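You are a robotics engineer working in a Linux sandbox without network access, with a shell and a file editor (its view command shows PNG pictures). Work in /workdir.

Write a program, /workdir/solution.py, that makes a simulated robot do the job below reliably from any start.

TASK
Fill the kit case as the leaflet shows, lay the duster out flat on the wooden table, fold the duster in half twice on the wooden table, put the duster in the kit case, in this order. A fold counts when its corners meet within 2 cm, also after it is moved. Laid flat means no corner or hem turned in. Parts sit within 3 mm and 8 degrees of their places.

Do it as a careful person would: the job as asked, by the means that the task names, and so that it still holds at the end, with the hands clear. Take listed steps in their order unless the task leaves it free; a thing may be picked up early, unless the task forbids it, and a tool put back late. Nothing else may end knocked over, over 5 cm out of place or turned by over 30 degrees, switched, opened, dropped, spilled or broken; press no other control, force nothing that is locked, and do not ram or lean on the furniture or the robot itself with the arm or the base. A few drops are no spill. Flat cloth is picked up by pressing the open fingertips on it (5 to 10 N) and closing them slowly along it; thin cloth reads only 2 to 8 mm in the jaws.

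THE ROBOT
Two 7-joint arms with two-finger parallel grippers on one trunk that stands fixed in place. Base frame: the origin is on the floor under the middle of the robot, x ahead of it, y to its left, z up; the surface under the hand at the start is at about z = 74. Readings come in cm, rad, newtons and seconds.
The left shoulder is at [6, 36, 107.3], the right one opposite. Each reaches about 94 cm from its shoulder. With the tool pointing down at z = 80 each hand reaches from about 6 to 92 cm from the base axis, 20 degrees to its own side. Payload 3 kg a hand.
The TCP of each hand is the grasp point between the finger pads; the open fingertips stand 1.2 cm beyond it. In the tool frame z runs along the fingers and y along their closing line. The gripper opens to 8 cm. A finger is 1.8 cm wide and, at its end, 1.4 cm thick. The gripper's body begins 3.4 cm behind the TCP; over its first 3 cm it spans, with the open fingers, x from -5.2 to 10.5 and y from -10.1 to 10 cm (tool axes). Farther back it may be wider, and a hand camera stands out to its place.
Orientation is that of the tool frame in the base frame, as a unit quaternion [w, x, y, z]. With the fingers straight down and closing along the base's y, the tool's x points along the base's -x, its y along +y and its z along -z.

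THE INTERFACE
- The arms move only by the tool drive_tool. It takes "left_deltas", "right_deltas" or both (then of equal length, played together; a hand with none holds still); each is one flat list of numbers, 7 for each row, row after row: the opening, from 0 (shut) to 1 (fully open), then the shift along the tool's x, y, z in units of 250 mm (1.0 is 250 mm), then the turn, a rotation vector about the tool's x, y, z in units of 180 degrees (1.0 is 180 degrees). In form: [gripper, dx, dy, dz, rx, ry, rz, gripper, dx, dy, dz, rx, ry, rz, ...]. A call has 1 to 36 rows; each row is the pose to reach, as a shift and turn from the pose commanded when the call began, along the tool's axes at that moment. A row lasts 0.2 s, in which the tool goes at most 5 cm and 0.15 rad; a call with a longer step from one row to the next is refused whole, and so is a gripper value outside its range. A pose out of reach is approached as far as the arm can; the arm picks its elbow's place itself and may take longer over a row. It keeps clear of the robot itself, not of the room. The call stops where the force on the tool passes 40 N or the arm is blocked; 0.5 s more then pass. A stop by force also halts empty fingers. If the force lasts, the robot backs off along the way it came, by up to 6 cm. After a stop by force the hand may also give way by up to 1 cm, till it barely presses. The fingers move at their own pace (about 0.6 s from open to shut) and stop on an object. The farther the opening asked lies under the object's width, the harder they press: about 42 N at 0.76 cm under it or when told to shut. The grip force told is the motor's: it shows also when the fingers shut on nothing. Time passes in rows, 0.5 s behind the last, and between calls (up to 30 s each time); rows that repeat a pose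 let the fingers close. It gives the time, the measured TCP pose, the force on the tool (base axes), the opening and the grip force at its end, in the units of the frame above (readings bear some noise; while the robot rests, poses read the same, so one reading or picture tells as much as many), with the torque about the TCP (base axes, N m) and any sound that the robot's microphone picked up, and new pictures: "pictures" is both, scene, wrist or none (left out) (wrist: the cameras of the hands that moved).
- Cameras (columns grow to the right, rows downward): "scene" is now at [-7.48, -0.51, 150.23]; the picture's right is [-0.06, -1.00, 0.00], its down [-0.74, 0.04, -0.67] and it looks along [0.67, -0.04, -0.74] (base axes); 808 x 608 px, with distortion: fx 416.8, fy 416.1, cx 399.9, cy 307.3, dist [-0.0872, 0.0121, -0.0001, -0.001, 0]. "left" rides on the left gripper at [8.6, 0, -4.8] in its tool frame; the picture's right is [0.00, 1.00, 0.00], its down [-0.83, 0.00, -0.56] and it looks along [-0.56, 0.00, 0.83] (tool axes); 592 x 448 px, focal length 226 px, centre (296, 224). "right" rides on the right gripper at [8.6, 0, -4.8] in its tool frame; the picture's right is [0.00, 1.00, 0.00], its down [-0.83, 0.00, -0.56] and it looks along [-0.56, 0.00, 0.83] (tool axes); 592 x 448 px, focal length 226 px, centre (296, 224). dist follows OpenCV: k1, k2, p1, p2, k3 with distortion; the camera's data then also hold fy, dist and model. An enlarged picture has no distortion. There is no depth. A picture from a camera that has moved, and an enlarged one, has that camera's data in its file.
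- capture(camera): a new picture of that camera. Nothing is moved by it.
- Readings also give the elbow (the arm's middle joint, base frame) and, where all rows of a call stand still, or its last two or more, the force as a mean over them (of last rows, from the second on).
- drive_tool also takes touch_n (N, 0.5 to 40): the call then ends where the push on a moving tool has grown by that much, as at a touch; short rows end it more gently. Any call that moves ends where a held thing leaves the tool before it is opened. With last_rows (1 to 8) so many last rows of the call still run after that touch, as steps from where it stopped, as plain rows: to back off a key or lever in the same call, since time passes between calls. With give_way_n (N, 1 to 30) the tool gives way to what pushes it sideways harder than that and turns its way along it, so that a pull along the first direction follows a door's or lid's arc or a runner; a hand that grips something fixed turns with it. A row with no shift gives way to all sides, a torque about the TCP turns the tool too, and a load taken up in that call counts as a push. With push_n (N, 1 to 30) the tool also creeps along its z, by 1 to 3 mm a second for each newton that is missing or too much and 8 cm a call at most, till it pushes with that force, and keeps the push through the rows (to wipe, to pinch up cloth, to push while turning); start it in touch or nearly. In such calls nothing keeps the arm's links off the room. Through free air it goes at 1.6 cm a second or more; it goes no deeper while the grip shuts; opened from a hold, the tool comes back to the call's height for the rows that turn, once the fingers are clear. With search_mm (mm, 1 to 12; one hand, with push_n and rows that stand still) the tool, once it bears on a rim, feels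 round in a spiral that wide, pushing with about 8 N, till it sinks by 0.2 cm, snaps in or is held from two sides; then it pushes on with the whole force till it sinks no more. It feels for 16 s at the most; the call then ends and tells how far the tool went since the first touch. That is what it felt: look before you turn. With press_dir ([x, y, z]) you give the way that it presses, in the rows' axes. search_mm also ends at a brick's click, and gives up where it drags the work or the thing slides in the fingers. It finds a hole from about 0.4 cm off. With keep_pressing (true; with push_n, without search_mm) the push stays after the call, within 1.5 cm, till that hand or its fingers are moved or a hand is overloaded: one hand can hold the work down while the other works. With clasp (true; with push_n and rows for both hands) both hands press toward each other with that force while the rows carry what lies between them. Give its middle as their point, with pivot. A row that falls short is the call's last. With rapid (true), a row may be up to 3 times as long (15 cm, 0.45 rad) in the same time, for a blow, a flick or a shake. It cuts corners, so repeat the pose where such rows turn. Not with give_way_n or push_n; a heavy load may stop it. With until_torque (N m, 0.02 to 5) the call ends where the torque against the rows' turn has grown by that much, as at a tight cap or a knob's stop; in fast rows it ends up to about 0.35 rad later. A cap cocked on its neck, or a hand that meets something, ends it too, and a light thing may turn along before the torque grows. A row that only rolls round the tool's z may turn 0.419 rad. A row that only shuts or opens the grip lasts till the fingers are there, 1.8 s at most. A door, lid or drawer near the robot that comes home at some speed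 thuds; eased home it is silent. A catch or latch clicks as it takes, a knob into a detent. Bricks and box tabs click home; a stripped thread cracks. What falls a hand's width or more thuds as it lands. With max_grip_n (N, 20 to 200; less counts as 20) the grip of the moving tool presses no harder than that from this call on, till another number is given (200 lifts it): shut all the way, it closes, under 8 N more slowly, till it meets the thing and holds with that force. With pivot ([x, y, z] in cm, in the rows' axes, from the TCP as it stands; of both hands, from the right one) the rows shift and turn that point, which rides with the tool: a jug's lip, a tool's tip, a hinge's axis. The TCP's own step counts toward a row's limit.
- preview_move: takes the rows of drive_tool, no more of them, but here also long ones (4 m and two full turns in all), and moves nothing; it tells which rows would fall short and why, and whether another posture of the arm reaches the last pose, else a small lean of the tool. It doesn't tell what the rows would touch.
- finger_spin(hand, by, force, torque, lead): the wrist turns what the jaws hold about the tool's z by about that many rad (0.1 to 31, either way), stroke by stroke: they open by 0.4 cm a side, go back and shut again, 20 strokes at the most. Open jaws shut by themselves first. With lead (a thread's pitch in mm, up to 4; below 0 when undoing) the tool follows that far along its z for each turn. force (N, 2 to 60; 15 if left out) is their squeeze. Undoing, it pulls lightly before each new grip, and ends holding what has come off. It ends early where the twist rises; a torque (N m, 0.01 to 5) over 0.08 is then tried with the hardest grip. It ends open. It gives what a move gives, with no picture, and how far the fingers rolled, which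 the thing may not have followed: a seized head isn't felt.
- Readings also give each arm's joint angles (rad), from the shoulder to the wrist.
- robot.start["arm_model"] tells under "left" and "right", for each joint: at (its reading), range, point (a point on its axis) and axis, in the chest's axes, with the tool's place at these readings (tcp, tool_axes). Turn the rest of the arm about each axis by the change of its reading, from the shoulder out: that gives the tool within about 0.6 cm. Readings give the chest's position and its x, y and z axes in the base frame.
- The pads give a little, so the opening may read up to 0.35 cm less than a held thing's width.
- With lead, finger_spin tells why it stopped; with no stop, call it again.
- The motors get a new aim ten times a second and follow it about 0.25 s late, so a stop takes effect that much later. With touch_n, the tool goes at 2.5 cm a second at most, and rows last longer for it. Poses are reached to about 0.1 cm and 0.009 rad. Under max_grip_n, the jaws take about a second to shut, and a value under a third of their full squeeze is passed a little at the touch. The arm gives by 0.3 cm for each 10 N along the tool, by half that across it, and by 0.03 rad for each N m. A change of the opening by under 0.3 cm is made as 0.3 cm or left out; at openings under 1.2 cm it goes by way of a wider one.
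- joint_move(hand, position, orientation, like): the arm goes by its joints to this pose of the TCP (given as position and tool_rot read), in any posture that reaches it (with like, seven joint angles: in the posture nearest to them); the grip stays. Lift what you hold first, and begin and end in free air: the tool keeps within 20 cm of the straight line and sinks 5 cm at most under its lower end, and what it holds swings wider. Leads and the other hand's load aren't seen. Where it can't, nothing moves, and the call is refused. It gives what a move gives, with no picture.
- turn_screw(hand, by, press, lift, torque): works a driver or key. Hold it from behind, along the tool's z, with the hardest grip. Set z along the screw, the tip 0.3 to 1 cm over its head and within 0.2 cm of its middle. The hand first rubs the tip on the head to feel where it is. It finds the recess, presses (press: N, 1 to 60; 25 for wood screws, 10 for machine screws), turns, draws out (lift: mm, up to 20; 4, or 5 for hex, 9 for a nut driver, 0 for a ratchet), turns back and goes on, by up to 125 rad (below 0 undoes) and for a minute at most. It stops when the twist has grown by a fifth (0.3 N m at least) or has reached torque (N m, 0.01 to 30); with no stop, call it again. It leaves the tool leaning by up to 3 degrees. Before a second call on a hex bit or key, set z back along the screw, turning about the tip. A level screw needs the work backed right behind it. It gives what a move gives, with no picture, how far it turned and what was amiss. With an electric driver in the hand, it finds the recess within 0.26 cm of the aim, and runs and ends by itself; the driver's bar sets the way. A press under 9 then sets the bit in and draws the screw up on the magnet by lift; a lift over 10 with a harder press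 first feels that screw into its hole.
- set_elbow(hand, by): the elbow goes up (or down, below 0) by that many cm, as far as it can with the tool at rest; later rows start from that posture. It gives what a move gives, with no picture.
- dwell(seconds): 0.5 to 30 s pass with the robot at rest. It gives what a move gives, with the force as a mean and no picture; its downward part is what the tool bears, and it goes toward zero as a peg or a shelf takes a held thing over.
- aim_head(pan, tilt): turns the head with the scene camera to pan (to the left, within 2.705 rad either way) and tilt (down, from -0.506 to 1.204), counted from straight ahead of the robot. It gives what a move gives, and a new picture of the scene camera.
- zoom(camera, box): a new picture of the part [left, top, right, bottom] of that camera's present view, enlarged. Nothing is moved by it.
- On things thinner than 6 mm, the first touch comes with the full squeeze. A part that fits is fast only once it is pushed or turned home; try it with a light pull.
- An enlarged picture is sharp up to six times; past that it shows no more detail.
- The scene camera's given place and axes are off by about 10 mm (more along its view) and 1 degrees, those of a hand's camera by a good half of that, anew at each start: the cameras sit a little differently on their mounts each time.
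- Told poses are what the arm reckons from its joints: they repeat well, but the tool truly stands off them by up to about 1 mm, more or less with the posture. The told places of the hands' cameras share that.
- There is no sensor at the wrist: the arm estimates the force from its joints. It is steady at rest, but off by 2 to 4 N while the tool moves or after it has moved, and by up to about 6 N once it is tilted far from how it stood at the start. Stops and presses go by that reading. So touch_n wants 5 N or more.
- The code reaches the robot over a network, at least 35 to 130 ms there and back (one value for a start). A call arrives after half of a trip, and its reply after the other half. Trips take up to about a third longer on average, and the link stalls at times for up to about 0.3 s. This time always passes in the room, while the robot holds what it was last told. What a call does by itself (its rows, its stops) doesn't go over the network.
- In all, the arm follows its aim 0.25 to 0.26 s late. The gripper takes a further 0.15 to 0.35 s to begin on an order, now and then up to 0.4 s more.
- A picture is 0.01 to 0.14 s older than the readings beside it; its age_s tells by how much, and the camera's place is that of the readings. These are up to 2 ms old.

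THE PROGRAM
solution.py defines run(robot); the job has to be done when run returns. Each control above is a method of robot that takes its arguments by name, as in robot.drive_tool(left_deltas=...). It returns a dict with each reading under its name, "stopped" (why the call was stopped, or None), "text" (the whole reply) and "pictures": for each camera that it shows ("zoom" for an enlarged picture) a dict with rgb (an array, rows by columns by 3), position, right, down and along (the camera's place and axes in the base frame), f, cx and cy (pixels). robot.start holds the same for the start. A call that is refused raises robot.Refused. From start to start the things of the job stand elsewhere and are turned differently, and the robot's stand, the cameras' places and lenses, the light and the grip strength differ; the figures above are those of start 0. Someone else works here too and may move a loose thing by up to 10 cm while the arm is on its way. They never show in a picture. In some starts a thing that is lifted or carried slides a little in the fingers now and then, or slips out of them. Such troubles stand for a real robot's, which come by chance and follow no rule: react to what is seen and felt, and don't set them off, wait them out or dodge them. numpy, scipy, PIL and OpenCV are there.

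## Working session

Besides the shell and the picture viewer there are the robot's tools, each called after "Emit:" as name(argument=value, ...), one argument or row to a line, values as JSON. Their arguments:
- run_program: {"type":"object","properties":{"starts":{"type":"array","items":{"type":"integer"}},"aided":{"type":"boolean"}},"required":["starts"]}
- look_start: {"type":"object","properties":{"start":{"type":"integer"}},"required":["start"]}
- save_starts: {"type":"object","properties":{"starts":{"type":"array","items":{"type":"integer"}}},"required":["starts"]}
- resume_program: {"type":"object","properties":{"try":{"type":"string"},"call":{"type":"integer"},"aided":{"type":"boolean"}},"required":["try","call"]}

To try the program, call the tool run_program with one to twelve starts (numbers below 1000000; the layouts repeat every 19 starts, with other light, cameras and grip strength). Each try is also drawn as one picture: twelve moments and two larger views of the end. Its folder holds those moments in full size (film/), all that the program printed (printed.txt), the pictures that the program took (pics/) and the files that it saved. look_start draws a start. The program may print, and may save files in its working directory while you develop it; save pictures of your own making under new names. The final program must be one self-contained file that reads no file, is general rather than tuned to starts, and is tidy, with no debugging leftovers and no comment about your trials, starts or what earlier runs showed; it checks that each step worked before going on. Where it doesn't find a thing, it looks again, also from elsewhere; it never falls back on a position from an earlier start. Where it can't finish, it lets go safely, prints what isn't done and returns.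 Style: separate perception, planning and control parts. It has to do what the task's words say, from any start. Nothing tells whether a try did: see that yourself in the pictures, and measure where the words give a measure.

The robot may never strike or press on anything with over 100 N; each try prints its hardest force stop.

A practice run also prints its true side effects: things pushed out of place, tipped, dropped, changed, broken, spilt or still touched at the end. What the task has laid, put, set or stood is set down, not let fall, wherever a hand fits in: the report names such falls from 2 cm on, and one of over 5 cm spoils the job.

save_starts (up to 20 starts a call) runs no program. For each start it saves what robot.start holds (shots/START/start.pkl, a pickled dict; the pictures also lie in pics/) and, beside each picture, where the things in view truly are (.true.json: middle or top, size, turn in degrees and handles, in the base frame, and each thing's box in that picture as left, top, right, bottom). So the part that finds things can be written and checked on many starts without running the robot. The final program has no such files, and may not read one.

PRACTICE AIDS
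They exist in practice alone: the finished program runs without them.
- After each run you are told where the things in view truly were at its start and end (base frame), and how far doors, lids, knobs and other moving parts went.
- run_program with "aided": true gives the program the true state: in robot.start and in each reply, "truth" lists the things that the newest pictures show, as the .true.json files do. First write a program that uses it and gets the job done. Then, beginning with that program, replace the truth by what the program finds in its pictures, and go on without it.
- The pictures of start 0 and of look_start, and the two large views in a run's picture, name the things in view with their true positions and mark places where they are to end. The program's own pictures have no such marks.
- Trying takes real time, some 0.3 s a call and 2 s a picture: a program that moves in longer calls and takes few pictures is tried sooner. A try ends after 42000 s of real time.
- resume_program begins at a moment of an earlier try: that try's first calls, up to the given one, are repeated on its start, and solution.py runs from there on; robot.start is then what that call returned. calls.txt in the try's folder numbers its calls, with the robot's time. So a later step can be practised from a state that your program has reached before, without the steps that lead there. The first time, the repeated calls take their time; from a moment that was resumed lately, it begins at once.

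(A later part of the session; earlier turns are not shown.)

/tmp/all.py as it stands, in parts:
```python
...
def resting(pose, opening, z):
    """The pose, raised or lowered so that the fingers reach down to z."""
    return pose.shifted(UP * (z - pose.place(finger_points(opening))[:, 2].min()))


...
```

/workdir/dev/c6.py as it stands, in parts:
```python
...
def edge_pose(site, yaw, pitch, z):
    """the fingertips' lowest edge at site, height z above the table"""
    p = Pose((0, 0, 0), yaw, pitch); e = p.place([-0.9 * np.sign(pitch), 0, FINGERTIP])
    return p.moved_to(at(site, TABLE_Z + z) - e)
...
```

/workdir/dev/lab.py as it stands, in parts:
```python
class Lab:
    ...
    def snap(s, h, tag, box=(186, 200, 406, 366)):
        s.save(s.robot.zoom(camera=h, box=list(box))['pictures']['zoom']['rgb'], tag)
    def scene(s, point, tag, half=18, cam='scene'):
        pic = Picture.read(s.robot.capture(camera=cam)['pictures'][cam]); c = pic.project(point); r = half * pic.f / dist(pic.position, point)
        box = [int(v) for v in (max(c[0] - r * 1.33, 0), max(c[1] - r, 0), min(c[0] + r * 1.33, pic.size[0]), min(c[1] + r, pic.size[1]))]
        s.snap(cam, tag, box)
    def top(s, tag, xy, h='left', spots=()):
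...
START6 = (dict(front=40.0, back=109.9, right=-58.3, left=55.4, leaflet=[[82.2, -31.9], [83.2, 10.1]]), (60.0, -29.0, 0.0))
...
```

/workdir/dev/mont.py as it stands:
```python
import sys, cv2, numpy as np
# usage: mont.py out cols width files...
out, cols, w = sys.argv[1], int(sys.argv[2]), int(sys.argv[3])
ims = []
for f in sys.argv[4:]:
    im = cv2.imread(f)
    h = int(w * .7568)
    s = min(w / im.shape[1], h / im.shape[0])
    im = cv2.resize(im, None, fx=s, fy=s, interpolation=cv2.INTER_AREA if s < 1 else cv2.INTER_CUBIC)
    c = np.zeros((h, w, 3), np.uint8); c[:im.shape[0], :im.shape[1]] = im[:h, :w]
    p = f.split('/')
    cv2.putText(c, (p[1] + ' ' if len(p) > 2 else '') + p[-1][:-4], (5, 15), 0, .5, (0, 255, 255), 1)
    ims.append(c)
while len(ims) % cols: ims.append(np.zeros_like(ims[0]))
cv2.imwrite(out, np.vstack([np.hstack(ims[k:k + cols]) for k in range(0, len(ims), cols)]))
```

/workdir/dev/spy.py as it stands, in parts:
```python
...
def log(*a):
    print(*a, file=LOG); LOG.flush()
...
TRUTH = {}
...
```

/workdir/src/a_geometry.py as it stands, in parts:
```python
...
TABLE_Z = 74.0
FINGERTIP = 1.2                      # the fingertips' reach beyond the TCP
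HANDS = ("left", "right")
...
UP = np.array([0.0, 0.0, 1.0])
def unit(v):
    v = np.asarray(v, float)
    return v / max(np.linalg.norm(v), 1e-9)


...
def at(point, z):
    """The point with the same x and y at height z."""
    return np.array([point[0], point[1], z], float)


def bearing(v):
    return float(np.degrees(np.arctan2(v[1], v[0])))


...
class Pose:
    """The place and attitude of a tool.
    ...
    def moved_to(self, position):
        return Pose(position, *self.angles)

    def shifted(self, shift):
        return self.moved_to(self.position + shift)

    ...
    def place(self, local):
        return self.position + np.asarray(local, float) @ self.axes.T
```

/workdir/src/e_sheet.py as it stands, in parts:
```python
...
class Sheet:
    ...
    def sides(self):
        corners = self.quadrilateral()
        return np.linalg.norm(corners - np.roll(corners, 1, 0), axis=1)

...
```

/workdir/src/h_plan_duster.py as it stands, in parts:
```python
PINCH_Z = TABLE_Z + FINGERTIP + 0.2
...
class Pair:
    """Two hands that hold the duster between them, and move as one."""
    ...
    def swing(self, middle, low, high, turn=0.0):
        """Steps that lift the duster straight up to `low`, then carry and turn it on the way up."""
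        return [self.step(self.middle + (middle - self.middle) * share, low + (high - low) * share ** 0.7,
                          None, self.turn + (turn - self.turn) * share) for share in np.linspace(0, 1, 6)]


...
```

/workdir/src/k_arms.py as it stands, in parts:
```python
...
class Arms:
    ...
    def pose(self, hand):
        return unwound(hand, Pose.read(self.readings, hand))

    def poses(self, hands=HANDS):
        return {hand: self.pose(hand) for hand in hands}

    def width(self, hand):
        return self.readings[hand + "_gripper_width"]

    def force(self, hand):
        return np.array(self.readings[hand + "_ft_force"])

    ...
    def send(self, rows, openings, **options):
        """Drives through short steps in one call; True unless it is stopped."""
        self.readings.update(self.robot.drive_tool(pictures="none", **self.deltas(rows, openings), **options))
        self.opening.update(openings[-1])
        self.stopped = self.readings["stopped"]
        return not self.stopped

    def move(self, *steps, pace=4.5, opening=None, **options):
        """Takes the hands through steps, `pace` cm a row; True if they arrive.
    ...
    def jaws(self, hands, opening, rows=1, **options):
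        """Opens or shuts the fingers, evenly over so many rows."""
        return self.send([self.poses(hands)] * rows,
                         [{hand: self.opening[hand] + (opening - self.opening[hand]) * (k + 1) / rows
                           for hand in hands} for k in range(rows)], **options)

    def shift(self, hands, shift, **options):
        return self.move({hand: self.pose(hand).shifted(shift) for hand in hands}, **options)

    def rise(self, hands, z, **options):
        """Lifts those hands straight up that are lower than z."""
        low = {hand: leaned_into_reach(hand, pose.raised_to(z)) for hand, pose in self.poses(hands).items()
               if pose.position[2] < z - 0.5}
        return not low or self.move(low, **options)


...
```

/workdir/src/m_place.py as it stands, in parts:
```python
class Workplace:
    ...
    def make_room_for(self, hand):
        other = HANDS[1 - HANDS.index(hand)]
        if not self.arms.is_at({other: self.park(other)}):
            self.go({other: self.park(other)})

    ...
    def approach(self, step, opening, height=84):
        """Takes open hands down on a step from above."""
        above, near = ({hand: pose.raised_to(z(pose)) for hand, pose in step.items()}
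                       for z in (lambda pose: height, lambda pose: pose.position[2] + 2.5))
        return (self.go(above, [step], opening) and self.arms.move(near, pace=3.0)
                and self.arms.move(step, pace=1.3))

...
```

```bash
cd /workdir && cat src/c_case.py src/d_table.py src/e_sheet.py; cat dev/spy.py dev/work.py dev/d1.py dev/build.sh dev/last.sh
```

```text
# The kit case, measured from its middle: x runs from the tray to the rack of sockets.
RACK_Z = TABLE_Z + 4.0
CASE_HALF = np.array([15.0, 10.8])
RIM_Z = TABLE_Z + 2.6
TRAY_MIDDLE = np.array([-4.3, 0.0])
TRAY_HALF = np.array([10.2, 10.3])
TRAY_Z = TABLE_Z + 0.4
ROW_X = 11.23
HOLES = {"bottle": (8.2, 1.65), "tube": (4.1, 1.25), "tin": (-0.3, 1.95), "brush": (-4.5, 1.0)}
SLOT = (np.array([ROW_X, -8.4]), np.array([2.95, 0.9]))
LABEL = (np.array([7.38, 0.0]), np.array([0.66, 4.5]))
RACK_LOW, RACK_HIGH = np.array([6.3, -10.4]), np.array([14.5, 10.4])


class Case:
    def __init__(self, x, y, yaw):
        self.middle, self.yaw = np.array([x, y]), yaw

    def place(self, local, z=RACK_Z):
        local = np.asarray(local, float)[..., :2]
        flat = self.middle + local @ about(UP, self.yaw)[:2, :2].T
        return np.concatenate([flat, np.full_like(flat[..., :1], z)], -1)

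    def local(self, points):
        return (np.asarray(points, float)[..., :2] - self.middle) @ about(UP, self.yaw)[:2, :2]

    def socket(self, name, z=RACK_Z):
        return self.place([ROW_X, HOLES[name][0]] if name in HOLES else SLOT[0], z)

    def rack_corners(self):
        return self.place(list(itertools.product(*zip(RACK_LOW, RACK_HIGH))))

    def edges(self, names):
        """Points on the named sockets' and the label's edges; normals point to the bright side."""
        points, normals = [], []
        ring = np.array([heading(a) for a in range(0, 360, 10)])
        for name in names:
            if name in HOLES:
                points.append([ROW_X, HOLES[name][0]] + HOLES[name][1] * ring)
                normals.append(ring)
        for (middle, half), sign in [(LABEL, -1)] + [(SLOT, 1)] * ("cartridge" in names):
            for normal in (heading(a) for a in range(0, 360, 90)):
                spread = np.linspace(-0.8, 0.8, 10)[:, None] * perp(normal)
                points.append(middle + (normal + spread) * half)
                normals.append(np.tile(sign * normal, (10, 1)))
        return self.place(np.vstack(points)), Case(0, 0, self.yaw).place(np.vstack(normals), 0)


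ALL_SOCKETS = (*HOLES, "cartridge")


def match_rack(picture, low, high, cell, yaws):
    """The case whose rack best matches the picture between `low` and `high`, and the match."""
    plan = Plan(picture, low, high, RACK_Z, cell)
    grey = brightness(plan.rgb)
    best = (-1.0, None)
    for yaw in yaws:
        frame = Case(0, 0, yaw)
        corners = frame.rack_corners()[:, :2]
        origin = corners.min(0)
        spans = (np.arange(a, b, cell) for a, b in zip(origin, corners.max(0)))
        local = frame.local(np.stack(np.meshgrid(*spans, indexing="ij"), -1))
        model = np.full(local.shape[:2], 0.5, np.float32)
        for y, radius in HOLES.values():
            model[np.linalg.norm(local - [ROW_X, y], axis=-1) < radius] = 0.15
        for (middle, half), shade in ((SLOT, 0.15), (LABEL, 0.7)):
            model[np.all(np.abs(local - middle) < half, axis=-1)] = shade
        inside = np.all((local > RACK_LOW) & (local < RACK_HIGH), axis=-1).astype(np.float32)
        scores = cv2.matchTemplate(grey, model, cv2.TM_CCOEFF_NORMED, mask=inside)
        scores[~np.isfinite(scores) | (scores > 1)] = 0
        if scores.max() > best[0]:
            shift = np.array(np.unravel_index(scores.argmax(), scores.shape)) * cell
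            best = (float(scores.max()), Case(*(plan.low + shift - origin), yaw))
    return best[1], best[0]


def edge_misfit(picture, points, traced):
    """How far (cm) the model's points lie from the edges traced for them."""
    pixels, across, scale, strength = traced
    misfit = ((picture.project(points) - pixels) * across).sum(1) / scale
    return misfit[strength > 0.25 * np.percentile(strength, 70)]


def trace_rack(picture, guess):
    """The edges of the empty rack in a picture whose camera is only roughly known."""
    corners = guess.rack_corners()[:, :2]
    case, score = match_rack(picture, corners.min(0) - 4, corners.max(0) + 4, 0.12, [guess.yaw])
    if score < 0.6:
        return None
    points, normals = case.edges(ALL_SOCKETS)
    grey, mount = brightness(picture.rgb), np.zeros(6)
    for reach in (0.6, 0.3, 0.2):
        traced = trace_edges(picture.remounted(mount), grey, points, normals, reach)
        mount = optimize.least_squares(
            lambda m: np.r_[edge_misfit(picture.remounted(m), points, traced) / 0.02,
                            m / [3, 3, 3, 0.1, 0.1, 0.1]], mount, loss="soft_l1").x
    return traced


def calibrate(views, guess, fixed=False):
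    """The camera's mount and the case's place from (picture, traced edges) of several poses.

    With `fixed`, the case is known to stand at `guess`. Also returns the typical misfit in cm.
    """
    start = np.array([*guess.middle, guess.yaw])
    leeway = np.r_[[0.5] * 3, [0.012] * 3, [0.01] * 3 if fixed else [5.0] * 3]

    def misfits(q):
        points = Case(*(start + q[6:])).edges(ALL_SOCKETS)[0]
        return np.concatenate([edge_misfit(picture.remounted(q[:6]), points, traced)
                               for picture, traced in views])

    q = optimize.least_squares(lambda q: np.r_[misfits(q) / 0.1, q / leeway], np.zeros(9),
                               loss="soft_l1", x_scale=leeway).x
    return q[:6], Case(*(start + q[6:])), float(np.median(np.abs(misfits(q))))


def refine_case(picture, case, names, reach=0.5):
    """The case shifted so that the named empty sockets fit the picture, or None if they don't."""
    grey = brightness(picture.rgb)
    for reach in (reach, 0.25, 0.15):
        points, normals = case.edges(names)
        traced = trace_edges(picture, grey, points, normals, reach)
        if np.count_nonzero(traced[3]) < 25:
            return None
        fit = optimize.least_squares(
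            lambda s: edge_misfit(picture, points + np.r_[s, 0], traced) / 0.02, np.zeros(2),
            loss="cauchy")
        case = Case(*(case.middle + fit.x), case.yaw)
    return case if np.median(np.abs(fit.fun)) < 2.5 else None


LEAFLET_WIDTH, LEAFLET_HEIGHT, LEAFLET_DEPTH, LEAFLET_LEAN = 42.0, 26.5, 19.5, 27.0
WOOD = np.float32([160, 125, 85])    # the table's colour, to which pictures are balanced


def hues(rgb):
    """Colour without brightness."""
    return np.log((rgb[..., [0, 2]] + 4) / (rgb[..., [1]] + 4))


def wood_gains(picture):
    """The gains that give the table in this picture its standard colour."""
    rgb = cv2.blur(picture.rgb, (5, 5))[::3, ::3].reshape(-1, 3)
    hue = hues(rgb)
    brown = (hue[:, 0] > 0.1) & (hue[:, 0] < 0.5) & (hue[:, 1] < -0.18) & (hue[:, 1] > -0.8)
    return WOOD / np.median(rgb[brown], axis=0) if brown.sum() > 200 else np.ones(3)


def is_wood(rgb):
    return np.all(np.abs(hues(rgb) - hues(WOOD)) < [0.11, 0.2], axis=-1) & (brightness(rgb) > 55)


class Table:
    """The edges of the table top, and the foot of the leaflet that stands on it."""

    def __init__(self, pictures):
        plans = [Plan(picture, (10, -100), (130, 80), TABLE_Z, 0.3) for picture in pictures]
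        wood = np.any([is_wood(plan.rgb) & plan.seen for plan in plans], axis=0)
        wood = ndimage.binary_opening(wood, iterations=3)
        wood &= largest_patch(ndimage.binary_dilation(wood, iterations=10))
        places = plans[0].places
        rows, columns = (np.flatnonzero(wood.sum(axis) > 40) for axis in (1, 0))
        self.found = len(rows) > 100 and len(columns) > 300
        if not self.found:
            return
        self.front = places[int(np.percentile(wood[:, columns].argmax(0), 60)), 0, 0]
        self.back = places[rows[-1], 0, 0]
        self.right, self.left = places[0, columns[[0, -1]], 1]
        paper = sum(plan.seen * (brightness(plan.rgb) > 135) * (np.abs(hues(plan.rgb)[..., 1]) < 0.17)
                    for plan in plans) / np.maximum(sum(plan.seen * 1.0 for plan in plans), 1)
        self.leaflet, match = self.match_leaflet(plans[0], paper * self.holds(places, 1.0))
        self.found = match > 0.3

    def holds(self, points, margin=0.0):
        low, high = np.array([self.front, self.right]), np.array([self.back, self.left])
        return np.all((points[..., :2] > low + margin) & (points[..., :2] < high - margin), axis=-1)

    @staticmethod
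    def match_leaflet(plan, paper):
        """The right and left end of the straight edge at which the paper begins, and the match."""
        best = (0.0, None)
        x, y = np.meshgrid(*[np.arange(-24, 24.1, plan.cell)] * 2, indexing="ij")
        for slant in np.arange(-30, 31, 1.5):
            back = heading(slant)
            behind, along = x * back[0] + y * back[1], np.abs(y * back[0] - x * back[1])
            strip = (behind > 0) & (behind < 2) & (along < LEAFLET_WIDTH / 2)
            before = (behind < 0) & (behind > -2) & (along < LEAFLET_WIDTH / 2)
            kernel = np.float32(strip / strip.sum() - before / before.sum())
            scores = cv2.filter2D(np.float32(paper), -1, kernel, borderType=cv2.BORDER_CONSTANT)
            if scores.max() > best[0]:
                middle = plan.places[np.unravel_index(scores.argmax(), scores.shape)] - 0.5 * back
                best = (scores.max(), middle + np.outer([-0.5, 0.5], perp(back)) * LEAFLET_WIDTH)
        return best[1], best[0]

    def clear_to(self, right, left):
        """How far back the table is bare of the leaflet between these two values of y."""
        foot = np.linspace(*self.leaflet, 43)
        return min([self.back, *foot[(foot[:, 1] > right) & (foot[:, 1] < left), 0]])


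DUSTER_SIDE = 33.3
OUTLINE_STEP = 0.25


class Tip:
    """A convex corner of the duster's outline; `crisp` if two hems lie flat and meet in it."""

    def __init__(self, index, place, angle, inward, runs=(0.0, 0.0), crisp=False):
        self.index, self.place, self.angle, self.inward = index, place, angle, inward
        self.runs, self.crisp = runs, crisp


class Sheet:
    """The duster's outline as it is seen from above."""

    def __init__(self, plan, threshold=0.2):
        self.low, self.cell = plan.low, plan.cell
        blue = cv2.GaussianBlur(blueness(plan.rgb), (0, 0), 1) * plan.seen
        mask = ndimage.binary_opening(blue > threshold, iterations=2)
        mask = ndimage.binary_fill_holes(largest_patch(mask, blue > 0.33))
        self.area = mask.sum() * self.cell ** 2
        self.found = self.area > 60
        if not self.found:
            return
        self.cut = not ndimage.binary_erosion(plan.seen, iterations=3)[mask].all()
        self.middle = plan.places[mask].mean(0)
        self.inside = self.cell * np.where(mask, ndimage.distance_transform_edt(mask) - 0.5,
                                           0.5 - ndimage.distance_transform_edt(~mask))
        self.outline = self.trace(mask)
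        self.tips = self.find_tips()

    def trace(self, mask):
        """Evenly spaced points round the mask, counter-clockwise."""
        contours = cv2.findContours(np.uint8(mask), cv2.RETR_EXTERNAL, cv2.CHAIN_APPROX_NONE)[0]
        ring = self.low + self.cell * max(contours, key=len)[:, 0, ::-1]
        if cv2.contourArea(np.float32(ring), True) < 0:
            ring = ring[::-1]
        ring = ndimage.uniform_filter1d(ring, 3, axis=0, mode="wrap")
        way = np.r_[0, np.cumsum(np.linalg.norm(np.diff(ring, axis=0), axis=1))]
        steps = np.arange(0, way[-1], OUTLINE_STEP)
        return np.stack([np.interp(steps, way, ring[:, k]) for k in (0, 1)], 1)

    def depth(self, points):
        """How far points lie inside the outline."""
        cells = (np.asarray(points, float)[..., :2] - self.low) / self.cell
        return ndimage.map_coordinates(self.inside, np.moveaxis(np.atleast_2d(cells), -1, 0),
                                       order=1, cval=-9.0)

    def stretch(self, first, count):
        return self.outline[(first + np.sign(count) * np.arange(abs(count) + 1)) % len(self.outline)]

    @staticmethod
    def bulge(line):
        """How far a stretch of the outline strays from its chord."""
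        return float(np.abs((line - line[0]) @ perp(unit(line[-1] - line[0]))).max())

    def straight_run(self, index, way):
        count = 8
        while count < 150 and self.bulge(self.stretch(index, way * (count + 4))) < 0.8:
            count += 4
        return count * OUTLINE_STEP

    def find_tips(self, span=12):
        ahead, behind = (np.roll(self.outline, k, 0) - self.outline for k in (-span, span))
        angles = np.degrees(np.arctan2(behind[:, 1], behind[:, 0])
                            - np.arctan2(ahead[:, 1], ahead[:, 0])) % 360
        sharpest = ndimage.minimum_filter1d(angles, 2 * span + 1, mode="wrap")
        return [Tip(i, self.outline[i], angles[i], heading(bearing(ahead[i]) + angles[i] / 2),
                    (self.straight_run(i, -1), self.straight_run(i, 1)), self.is_crisp(i))
                for i in np.flatnonzero((angles == sharpest) & (angles < 140))]

    def is_crisp(self, index):
        sides = [self.stretch(index + 4 * way, 28 * way) for way in (-1, 1)]
        ways = [unit(side[-6:].mean(0) - side[:6].mean(0)) for side in sides]
        across = [side @ perp(way) for side, way in zip(sides, ways)]
        if max(np.abs(values - values.mean()).max() for values in across) > 0.19 or abs(
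                ways[0] @ ways[1]) > 0.3:
            return False
        apex = np.linalg.solve([perp(way) for way in ways], [values.mean() for values in across])
        return dist(apex, self.outline[index]) < 0.55

    def tip_near(self, point):
        return min(self.tips, key=lambda tip: dist(tip.place, point[:2]))

    def tip_at(self, index):
        """Any point of the outline, treated as a tip."""
        index %= len(self.outline)
        along = unit(self.stretch(index, 8)[-1] - self.stretch(index, -8)[-1])
        return Tip(index, self.outline[index], 180.0, perp(along))

    def quadrilateral(self):
        """The corners of the four straight lines that most of the outline follows.

        They run counter-clockwise from the far right one.
        """
        box = cv2.boxPoints(cv2.minAreaRect(np.float32(self.outline)))
        angles = wrap(bearing(box[1] - box[0]), 90) + np.array([0.0, 90, 180, 270])
        offsets = (self.outline @ heading(angles)).max(0)
        for _ in range(3):
            side = (self.outline @ heading(angles) - offsets).argmax(1)
            fit = optimize.least_squares(
                lambda q: np.r_[(self.outline * heading(q[4:][side]).T).sum(1) - q[side],
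                                (q[4:] - angles) / 20],
                [*offsets, *angles], loss="soft_l1", f_scale=0.2).x
            offsets, angles = fit[:4], fit[4:]
        return np.array([np.linalg.solve(heading(angles[[k - 1, k]]).T, offsets[[k - 1, k]])
                         for k in range(4)])

    def sides(self):
        corners = self.quadrilateral()
        return np.linalg.norm(corners - np.roll(corners, 1, 0), axis=1)

    def shortfall(self):
        """How far the outline falls short of the duster's full spread, at its worst."""
        corners = self.quadrilateral()
        rim = np.linspace(corners, np.roll(corners, 1, 0), 20).reshape(-1, 2)
        return float(max(-self.depth(rim).min(), (DUSTER_SIDE - self.sides().min()) * 0.6))

    def reach(self, start, way):
        """How far the outline lies from a point inside it, in the direction `way`."""
        lengths = np.arange(0, 50, 0.05)
        return float(lengths[np.argmax(self.depth(start + np.outer(lengths, way)) < 0)])

    def is_folded(self):
        """Whether the duster lies in even layers: its outline is square-cut, but far too small."""
        return self.area < 750 and self.area > 0.9 * np.prod(cv2.minAreaRect(np.float32(self.outline))[1])

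    def middle_line(self, way):
        """For the duster folded once, with its crease toward `way`: the middles of its crease and hem.

        Also gives the bearing between them; None if the outline isn't that of a half.
        """
        corners = self.quadrilateral()
        middles = (corners + np.roll(corners, 1, 0)) / 2
        first = int(np.argmax(middles @ way))
        crease, hem, sides = middles[first], middles[first - 2], np.roll(self.sides(), -first)
        if sides[::2].min() < DUSTER_SIDE - 3 or np.abs(sides[1::2] - DUSTER_SIDE / 2).max() > 2.5:
            return None
        out = unit(hem - crease)
        beyond = min(self.reach(hem - out * 4 + perp(out) * aside, out) for aside in (-4.2, 4.2)) - 4
        return crease, hem + out * beyond, bearing(out)


# ---------------------------------------------------------------- development harness
import pickle, os, traceback
LOG = open('log.txt', 'a')
def log(*a):
    print(*a, file=LOG); LOG.flush()
np.set_printoptions(precision=2, suppress=True, linewidth=220)
TRUTH = {}
class Spy:
    def __init__(s, robot):
        s.robot = robot; s.start = robot.start; s.Refused = robot.Refused; s.n = 0; s.time = 0; s.note(robot.start)
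    def note(s, rep):
        for t in rep.get('truth') or []:
            TRUTH[t['name'] + ('_top' if 'top' in t else '')] = t
    def __getattr__(s, name):
        def call(**k):
            try: rep = getattr(s.robot, name)(**k)
            except s.Refused as e: log('   REFUSED', name, str(e)[:200]); raise
            s.n += 1; s.note(rep); s.time = rep.get('time', s.time)
            if name == 'preview_move' and 'fall short' in rep['text']: log('   PREVIEW', rep['text'][:260].replace('\n', ' '))
            if name == 'drive_tool':
                H = [h for h in HANDS if h + '_deltas' in k]
                opt = {a: b for a, b in k.items() if not a.endswith('_deltas') and a != 'pictures'}
                extra = [l for l in rep['text'].split('\n') if 'short' in l or 'heard' in l or 'sound' in l or 'search' in l or 'first touch' in l]
                log(f"   #{s.n} t={rep['time']} r{len(k[H[0] + '_deltas']) // 7}", opt or '', ' | '.join(
                    f"{h[0]} {np.array(rep[h + '_position'])} a={Pose.read(rep, h).angles.round().astype(int)} F={np.array(rep[h + '_ft_force']).round().astype(int)} w={rep[h + '_gripper_width']} e={aside(rep, h)}" for h in H),
                    ('STOP ' + rep['stopped'][8:110]) if rep['stopped'] else '', *[e[:200] for e in extra])
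            elif name in ('set_elbow', 'joint_move'): log(f"   #{s.n} t={rep['time']} {name}", k['hand'], aside(rep, k['hand']), rep['stopped'] or '')
            return rep
        return call
def aside(rep, h):
    n = perp(unit((Pose.read(rep, h).place([0, 0, -20.7]) - SHOULDER[h])[:2])); return round(float((rep[h + '_elbow'] - SHOULDER[h])[:2] @ n))

COUNT = [0]
def show_sheet(work, sheet, plan, tag):
    t = TRUTH.get('duster'); COUNT[0] += 1
    im = np.clip(plan.rgb[..., ::-1], 0, 255).astype(np.uint8)[::-1, ::-1].copy()
    def px(p): return (int(im.shape[1] - 1 - (p[1] - plan.low[1]) / plan.cell), int(im.shape[0] - 1 - (p[0] - plan.low[0]) / plan.cell))
    if sheet.found:
        for tip in sheet.tips: cv2.circle(im, px(tip.place), 4, (0, 255, 0) if tip.crisp else (0, 255, 255), -1)
    if t:
        for k, p in enumerate(t['own_corners']):
            cv2.circle(im, px(p), 4, (0, 0, 255), 1); cv2.putText(im, str(k), px(p), 0, .5, (0, 0, 255), 1)
    c = px((work.table.front + 21, sheet.middle[1] if sheet.found else work.planner.lane)); R = int(26 / plan.cell)
    work.shown = (im, px, c, R, f'top_{COUNT[0]:02d}_{tag}.jpg'); mark(work)
    log('LOOK', COUNT[0], tag, 't', work.arms.readings['time'], 'call', work.arms.robot.n, 'area', round(sheet.area), 'short', sheet.found and round(sheet.shortfall(), 1), t and (t['own_corners'], t['lies_open'], t['top_z']))
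def mark(work, *poses):
    im, px, c, R, name = work.shown
    for p in poses: cv2.line(im, px(p.place([0, -2, 0])), px(p.place([0, 2, 0])), (0, 255, 0), 2)
    cv2.imwrite(name, cv2.getRectSubPix(im, (2 * R, 2 * R), (float(c[0]), float(c[1]))))
def keep(name, thing):
    pickle.dump(thing, open(name + '.pkl', 'wb'))
def raw(p): return dict(rgb=np.clip(p.rgb, 0, 255).astype(np.uint8), position=p.position, axes=p.axes, f=p.f, centre=p.centre)
def mismatch():
    c = np.array(TRUTH['duster']['own_corners'])[:, :2]
    return np.array([[dist(a, b) for b in c] for a in c])[np.triu_indices(4, 1)].round(1)
def variant_rng(robot):
    return np.random.default_rng(int(robot.start['pictures']['scene']['rgb'][::37, ::41].astype(int).sum()))
class Logged(DusterWork):
    tag = 'x'
    def sheet_in(s, picture, z=TABLE_Z + 0.2, threshold=0.2):
        s.pictures = getattr(s, 'pictures', [])[-1:] + [picture]
        return super().sheet_in(picture, z, threshold)
    def look(s):
        sheet = super().look(); t = s.table
        show_sheet(s, sheet, Plan(s.pictures[0], (t.front - 5, t.right), (t.back, t.left), 74.2, .125), s.tag)
        keep(f'look{COUNT[0]:02d}', dict(picture=raw(s.pictures[1]), truth=TRUTH.get('duster'), table=vars(s.table), tag=s.tag, case=(*s.place.case.middle, s.place.case.yaw)))
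        if s.tag in ('fold', 'moved'): log('FOLDED', s.tag, sheet.sides(), round(sheet.area), TRUTH.get('duster') and mismatch())
        else: log('  hems', [(round(float(c), 1), a.place.round(1).tolist(), b.place.round(1).tolist()) for c, a, b in sorted(hems(sheet), key=lambda h: h[0])[:3]])
        return sheet
    def pinch(s, pinches, push):
        mark(s, *[p.pose for p in pinches.values()]); super().pinch(pinches, push)
        log('PINCH', s.tag, push, {h: s.arms.width(h) for h in pinches}, [(p.opening, p.pose.angles.round().astype(int).tolist()) for p in pinches.values()])
    def drag_out(s, tips, deeper):
        s.tag = 'deep' if deeper else 'drag'; return super().drag_out(tips, deeper)
    def spread(s, plan):
        s.tag = 'toward' if plan.way < 0 else 'away'; return super().spread(plan)
    def fold(s, plan):
        s.tag = 'fold'; log('PLAN fold', plan and (plan.centre, plan.way)); return super().fold(plan)
    def move_folded(s, *a):
        s.tag = 'moved'; return super().move_folded(*a)
    def carry(s, steps, pace):
        ok = super().carry(steps, pace)
        if not ok: log('CARRYFAIL')
        return ok
def tray_look(work, tag):
    case = work.place.case; c = case.place(TRAY_MIDDLE)
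    work.place.go({'right': leaned_into_reach('right', Pose((c[0] - 2, c[1], 102), 0, 25))}, opening=8)
    pic = work.eyes.look('right'); keep('tray', dict(picture=raw(pic), truth=TRUTH.get('duster'), case=(*case.middle, case.yaw)))
    plan = Plan(pic, c[:2] - 26, c[:2] + 26, 75, .125); cv2.imwrite('top_99_tray.jpg', np.uint8(np.clip(plan.rgb[::-1, ::-1, ::-1], 0, 255)))
    if TRUTH.get('duster'): log('FOLDED tray', mismatch(), (np.array(TRUTH['duster']['own_corners']) - at(c, 74)).round(1).tolist(), TRUTH['duster']['top_z'])
class Trial(Logged):
    def run(s):
        for _ in range(2):
            square = s.fold_twice(s.lay_flat())
            if not square: continue
            if s.move_folded(square, np.array([s.table.front + 19, s.planner.lane + 3]), -135, TABLE_Z):
                square = s.look()
                if s.stow(square): return tray_look(s, 'tray')
    def look(s):
        if s.arms.readings['time'] > 640: raise Unfinished('time')
        return super().look()
def run(robot):
    robot = Spy(robot)
    try:
        place = Workplace(robot); place.survey(); log('SURVEY', robot.time); Trial(place).run(); print('done')
    except Unfinished as e: print('unfinished', e)
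    except Exception: log(traceback.format_exc()); print('crashed')
#!/bin/bash
# build.sh tail.py... : the program's parts plus the harness and an experiment
cd /workdir; cat src/*.py dev/spy.py "$@" > solution.py; python3 -m py_compile solution.py && wc -l solution.py
#!/bin/bash
# montage and log of the newest run: last.sh cols width
cd /workdir; d=$(ls -d runs/* | tail -1); echo $d; grep -vE "^   #" $d/log.txt | cut -c1-230; grep -E "STOP|short" $d/log.txt | cut -c1-260 | head; python3 dev/mont.py v/a.png ${1:-4} ${2:-300} $d/top_*.jpg
```

```bash
cd /workdir
cat > dev/c7.py <<'EOF'
SETUP = START6
def edge_pose(site, yaw, pitch, z):
    """the fingertips' lowest edge at site, height z above the table"""
    p = Pose((0, 0, 0), yaw, pitch); e = p.place([-0.9 * np.sign(pitch), 0, FINGERTIP])
    return p.moved_to(at(site, TABLE_Z + z) - e)
def close(arms, hands, o, push):
    P = arms.poses(hands); sh = (1, 1, 1, .85, .7, .55, .4, .2, 0, 0)
    rows = [{h: p.shifted(p.axes[:, 1] * .03 * (k % 2)) for h, p in P.items()} for k in range(len(sh))]
    if not arms.send(rows, [{h: o * s for h in hands} for s in sh], push_n=push, max_grip_n=200): arms.jaws(hands, 0.0)
def fold2(lab, arms, crease, hem, inside, stroke, push, o=8.0, pitch=-20):
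    u = unit(crease - hem); way = bearing(u); F = lab.place.table.front
    E = lambda d, z: {'left': edge_pose(hem + u * d, way, pitch, z), 'right': edge_pose(crease - u * 0.7, way + 180, -15, max(z, 1.2))}
    if stroke:
        assert lab.place.approach(E(-1.0, 0.5), o)
        arms.move(E(-1.0, 0.25), E(stroke, 0.25), pace=0.4); arms.move(E(stroke, 1.5), E(inside, 1.5), E(inside, 0.7), pace=0.8)
    else: assert lab.place.approach(E(inside, 0.7), o)
    lab.snap('left', 'before')
    close(arms, HANDS, o, push); lab.snap('left', 'shut'); lab.snap('right', 'shut'); log('GRIP', [arms.width(h) for h in HANDS])
    pair = Pair(arms.poses()); z = PINCH_Z + 16.6 - o / 2; y = 3; X = F + 15
    step = lambda x, h: pair.step(np.array([x, y]), h)
    log('MOVE', arms.move(*pair.swing(np.array([F - 2.5, y]), z + 2, z + 2.5), pace=2.2))
    lab.snap('left', 'hang', (100, 0, 492, 294)); lab.scene(np.array([F - 2.5, y, 82]), 'hang', 14); log('HANG', TRUTH['duster']['own_corners'])
    log('MOVE', arms.move(step(F - 2.5, z - 2), step(F + 6, z - 2.5), {h: resting(p, 3.0, TABLE_Z + .8) for h, p in step(X + 8.3 - o / 2 + .6, 76).items()}, pace=1.8))
    lab.snap('left', 'down'); log('DOWN', TRUTH['duster']['own_corners'])
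    arms.jaws(HANDS, 3.0); arms.shift(HANDS, np.array([5.5, 0, .2]), pace=1.0); arms.rise(HANDS, 82)
    sheet = lab.top('fold2', (X, y), spots=[(X - 8, y + 8), (X + 8, y + 8)]); log('SIDES', sheet.sides(), 'call', lab.robot.n)
def experiment(lab, arms):
    fold2(lab, arms, np.array([61.3, 3.7]), np.array([45.1, 3.7]), 0.3, 1.3, 9)
EOF
dev/build.sh dev/lab.py dev/c7.py
```

```text
1596 solution.py
```

Emit:
resume_program(
  try="022_start6",
  call=176,
  aided=true,
)

```text
start 6: the program ran to its end; ended at 351 s after 25 calls; force stops 0; side effects: none; picture: runs/029_start6/film.png
truly, at the start (base frame, cm): contact fluid bottle middle [81.4, -53.9, 78.3], turned -150.0 degrees; swab tube middle [53.0, -52.8, 78.3], turned 63.0 degrees; polish tin middle [65.0, -51.5, 76.8], turned -90.0 degrees; dust brush middle [59.9, -44.9, 77.8], turned -106.0 degrees; cleaning cartridge middle [81.2, -42.0, 77.3], turned 61.0 degrees; duster middle [69.0, 32.7, 76.3], its own corners [[65.5, 28.8, 74.4], [56.9, 30.0, 74.6], [72.0, 30.8, 79.5], [80.8, 29.2, 74.1]], 22% lying open; wooden table top [75.0, -1.5, 74.0], turned 90.0 degrees; kit case top [55.7, -29.0, 74.4], turned 90.0 degrees; kit case middle [60.0, -29.0, 76.0], turned -90.0 degrees; leaflet middle [92.5, -11.2, 87.3], turned -92.0 degrees
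truly, at the end (base frame, cm): contact fluid bottle middle [81.4, -53.9, 78.3], turned -150.0 degrees; swab tube middle [53.0, -52.8, 78.3], turned 63.0 degrees; polish tin middle [65.0, -51.5, 76.8], turned -90.0 degrees; dust brush middle [59.9, -44.9, 77.8], turned -106.0 degrees; cleaning cartridge middle [81.2, -42.0, 77.3], turned 61.0 degrees; duster middle [55.0, 2.9, 74.4], its own corners [[47.2, 10.7, 74.2], [48.4, 11.0, 74.1], [47.2, 11.1, 74.5], [46.9, 10.7, 74.3]], 26% lying open; wooden table top [75.0, -1.5, 74.0], turned 90.0 degrees; kit case top [55.7, -29.0, 74.4], turned 90.0 degrees; kit case middle [60.0, -29.0, 76.0], turned -90.0 degrees
```

```bash
cd /workdir && dev/last.sh 4 400
```

```text
runs/029_start6
GRIP [0.38, 0.51]
MOVE True
HANG [[38.2, 10.2, 75.3], [38.5, 10.3, 75.9], [36.7, 10.8, 75.6], [37.7, 10.2, 75.2]]
MOVE True
DOWN [[47.4, 10.7, 74.1], [48.5, 11.0, 74.1], [47.2, 11.2, 74.4], [47.1, 10.8, 74.3]]
TOP fold2 [[47.2, 10.7, 74.2], [48.4, 11.0, 74.1], [47.2, 11.1, 74.5], [46.9, 10.7, 74.3]] [1.2 0.4 0.3 1.2 1.5 0.5] 75.7
SIDES [17.17 16.48 17.31 16.93] call 25
```

View /workdir/v/a.png

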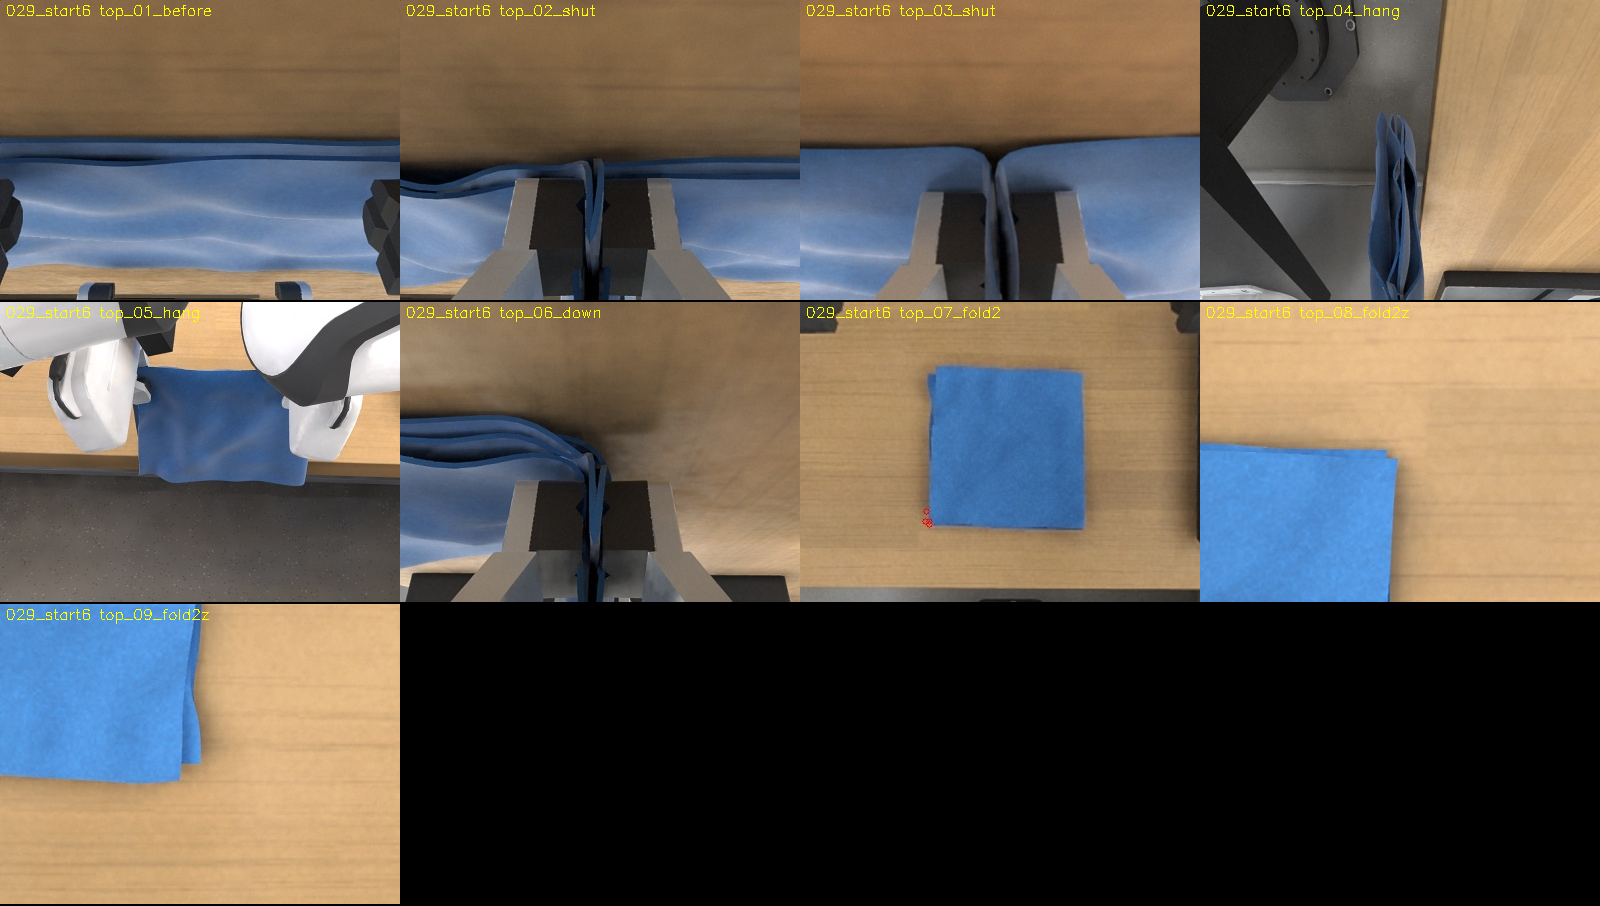

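```bash
cd /workdir
cat > dev/c8.py <<'EOF'
SETUP = START6
def edge_pose(site, yaw, pitch, z):
    p = Pose((0, 0, 0), yaw, pitch); e = p.place([-0.9 * np.sign(pitch), 0, FINGERTIP])
    return p.moved_to(at(site, TABLE_Z + z) - e)
def experiment(lab, arms):
    o, X = 3.0, 45.1
    lab.place.make_room_for('right')
    for y, h, pitch, stroke in ((-8.5, 0.12, -20, 1.3), (-0.5, 0.36, -20, 1.3), (7.5, 0.19, -20, 1.3), (15.5, 0.45, -20, 1.3)):
        E = lambda x, z: {'right': edge_pose((X + x, y), 0, pitch, z)}
        lab.place.approach(E(-1.0, 0.5), o, 80)
        arms.move(E(-1.0, h), pace=0.6); log('Z', h, arms.pose('right').place([.9, 0, 1.2])); lab.snap('right', 'start'); arms.move(E(stroke, h), pace=0.4); log('F', arms.force('right'), arms.pose('right').place([.9, 0, 1.2])); lab.snap('right', 'end')
        arms.move(E(stroke, 1.5), pace=0.8); arms.move({'right': Pose((X + 4, y, 80), 0, 10)}); lab.snap('right', 'top', (176, 60, 416, 240))
    E = lambda x, z: {'right': edge_pose((X + x, 3), 0, -20, z)}
    lab.place.approach(E(-2.5, 0.5), 8, 80); arms.move(E(-2.5, -0.5), pace=0.15, touch_n=5); log('TOUCH', arms.force('right'), arms.pose('right').place([.9, 0, 1.2]))
EOF
dev/build.sh dev/lab.py dev/c8.py
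```

```text
1582 solution.py
```

Emit:
resume_program(
  try="022_start6",
  call=176,
  aided=true,
)

```text
start 6: the program ran to its end; ended at 352 s after 51 calls; force stops 0; side effects: none; picture: runs/030_start6/film.png
truly, at the start (base frame, cm): contact fluid bottle middle [81.4, -53.9, 78.3], turned -150.0 degrees; swab tube middle [53.0, -52.8, 78.3], turned 63.0 degrees; polish tin middle [65.0, -51.5, 76.8], turned -90.0 degrees; dust brush middle [59.9, -44.9, 77.8], turned -106.0 degrees; cleaning cartridge middle [81.2, -42.0, 77.3], turned 61.0 degrees; duster middle [69.0, 32.7, 76.3], its own corners [[65.5, 28.8, 74.4], [56.9, 30.0, 74.6], [72.0, 30.8, 79.5], [80.8, 29.2, 74.1]], 22% lying open; wooden table top [75.0, -1.5, 74.0], turned 90.0 degrees; kit case top [55.7, -29.0, 74.4], turned 90.0 degrees; kit case middle [60.0, -29.0, 76.0], turned -90.0 degrees; leaflet middle [92.5, -11.2, 87.3], turned -92.0 degrees
truly, at the end (base frame, cm): contact fluid bottle middle [81.4, -53.9, 78.3], turned -150.0 degrees; swab tube middle [53.0, -52.8, 78.3], turned 63.0 degrees; polish tin middle [65.0, -51.5, 76.8], turned -90.0 degrees; dust brush middle [59.9, -44.9, 77.8], turned -106.0 degrees; cleaning cartridge middle [81.2, -42.0, 77.3], turned 61.0 degrees; duster middle [54.0, 4.0, 74.2], its own corners [[46.0, 20.1, 74.1], [45.6, 20.1, 74.1], [46.5, -12.8, 74.2], [46.9, -13.0, 74.1]], 50% lying open; wooden table top [75.0, -1.5, 74.0], turned 90.0 degrees; kit case top [55.7, -29.0, 74.4], turned 90.0 degrees; kit case middle [60.0, -29.0, 76.0], turned -90.0 degrees
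```

```bash
cd /workdir && dev/last.sh 3 400
```

```text
runs/030_start6
Z 0.12 [44.14 -8.61 74.11]
F [-2.9  0.1 -0.1] [46.39 -8.44 74.2 ]
Z 0.36 [44.08 -0.49 74.38]
F [0.1 0.8 0.2] [46.46 -0.46 74.39]
Z 0.19 [44.1   7.6  74.23]
F [-1.4  0.5  1.8] [46.43  7.46 74.15]
Z 0.45 [44.05 15.46 74.44]
F [0.2 1.  0.8] [46.42 15.56 74.47]
TOUCH [-0.5 -0.2 -0.2] [42.63  3.03 74.01]
   #51 t=351.9 r7 {'touch_n': 5} r [43.06  3.03 75.45] a=[  0 -20   0] F=[0 0 0] w=7.94 e=-13 STOP in row 7 (right hand): the force on the tool changed by as much as was asked; the commanded pose now l
```

View /workdir/v/a.png

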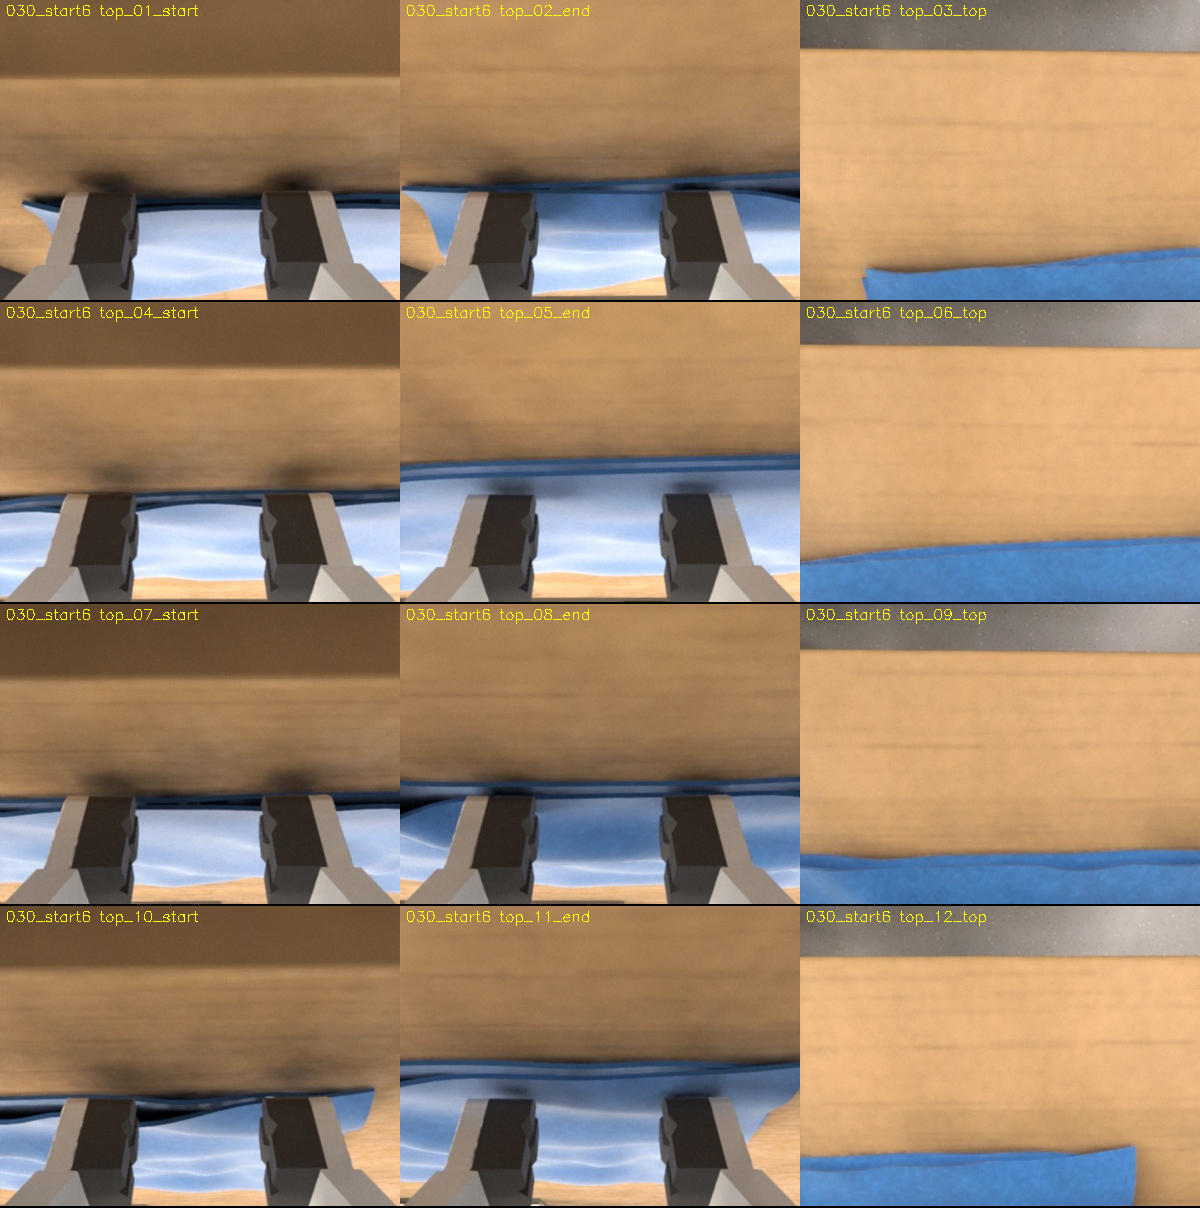

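```bash
cd /workdir
cat > dev/c9.py <<'EOF'
SETUP = START6
def edge_pose(site, yaw, pitch, z):
    p = Pose((0, 0, 0), yaw, pitch); e = p.place([-0.9 * np.sign(pitch), 0, FINGERTIP])
    return p.moved_to(at(site, TABLE_Z + z) - e)
def experiment(lab, arms):
    o, X = 2.0, 45.1
    lab.place.make_room_for('right')
    for y, x0, pitch, push in ((-8.5, 1.0, -20, 3), (-0.5, 1.0, -20, 7), (7.5, 2.5, 0, 3), (15.5, 2.5, 0, 7)):
        E = lambda x, z: {'right': edge_pose((X + x, y), 0, pitch, z)}
        lab.place.approach(E(x0, 0.6), o, 80); lab.snap('right', 'start', (186, 170, 406, 336))
        rows = [E(x0 + d, 0.6) for d in (0, 0.02, 0, 0.02, .3, .6, .9, 1.2, 1.5, 1.8, 1.8)]
        arms.send(rows, [{'right': o}] * len(rows), push_n=push); log('F', arms.force('right'), arms.pose('right').place([.9, 0, 1.2]))
        arms.shift(['right'], UP * 1.2, pace=0.8); arms.move(E(x0, 0.6) if 0 else E(x0, 1.5)); lab.snap('right', 'end', (186, 170, 406, 336))
        arms.move({'right': Pose((X + 1, y, 80), 0, 20)}); lab.snap('right', 'top', (176, 90, 416, 270))
EOF
dev/build.sh dev/lab.py dev/c9.py
```

```text
1582 solution.py
```

Emit:
resume_program(
  try="022_start6",
  call=176,
  aided=true,
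)

```text
start 6: the program ran to its end; ended at 348 s after 46 calls; force stops 0; side effects: none; picture: runs/031_start6/film.png
truly, at the start (base frame, cm): contact fluid bottle middle [81.4, -53.9, 78.3], turned -150.0 degrees; swab tube middle [53.0, -52.8, 78.3], turned 63.0 degrees; polish tin middle [65.0, -51.5, 76.8], turned -90.0 degrees; dust brush middle [59.9, -44.9, 77.8], turned -106.0 degrees; cleaning cartridge middle [81.2, -42.0, 77.3], turned 61.0 degrees; duster middle [69.0, 32.7, 76.3], its own corners [[65.5, 28.8, 74.4], [56.9, 30.0, 74.6], [72.0, 30.8, 79.5], [80.8, 29.2, 74.1]], 22% lying open; wooden table top [75.0, -1.5, 74.0], turned 90.0 degrees; kit case top [55.7, -29.0, 74.4], turned 90.0 degrees; kit case middle [60.0, -29.0, 76.0], turned -90.0 degrees; leaflet middle [92.5, -11.2, 87.3], turned -92.0 degrees
truly, at the end (base frame, cm): swab tube middle [53.0, -52.8, 78.3], turned 63.0 degrees; polish tin middle [65.0, -51.5, 76.8], turned -90.0 degrees; dust brush middle [59.9, -44.9, 77.8], turned -106.0 degrees; cleaning cartridge middle [81.2, -42.0, 77.3], turned 61.0 degrees; duster middle [54.9, 3.9, 74.2], its own corners [[47.6, 20.2, 74.1], [47.1, 20.5, 74.1], [46.7, -12.7, 74.2], [47.2, -12.9, 74.1]], 49% lying open; wooden table top [75.0, -1.5, 74.0], turned 90.0 degrees; kit case top [55.7, -29.0, 74.4], turned 90.0 degrees
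```

```bash
cd /workdir && dev/last.sh 3 400
```

```text
runs/031_start6
F [0.6 1.3 0.7] [47.96 -8.48 74.5 ]
F [0.1 1.7 4. ] [48.   -0.49 74.29]
F [-1.  -0.7  3. ] [48.51  7.53 74.27]
F [-3.8  1.6  6.5] [48.48 15.55 74.29]
```

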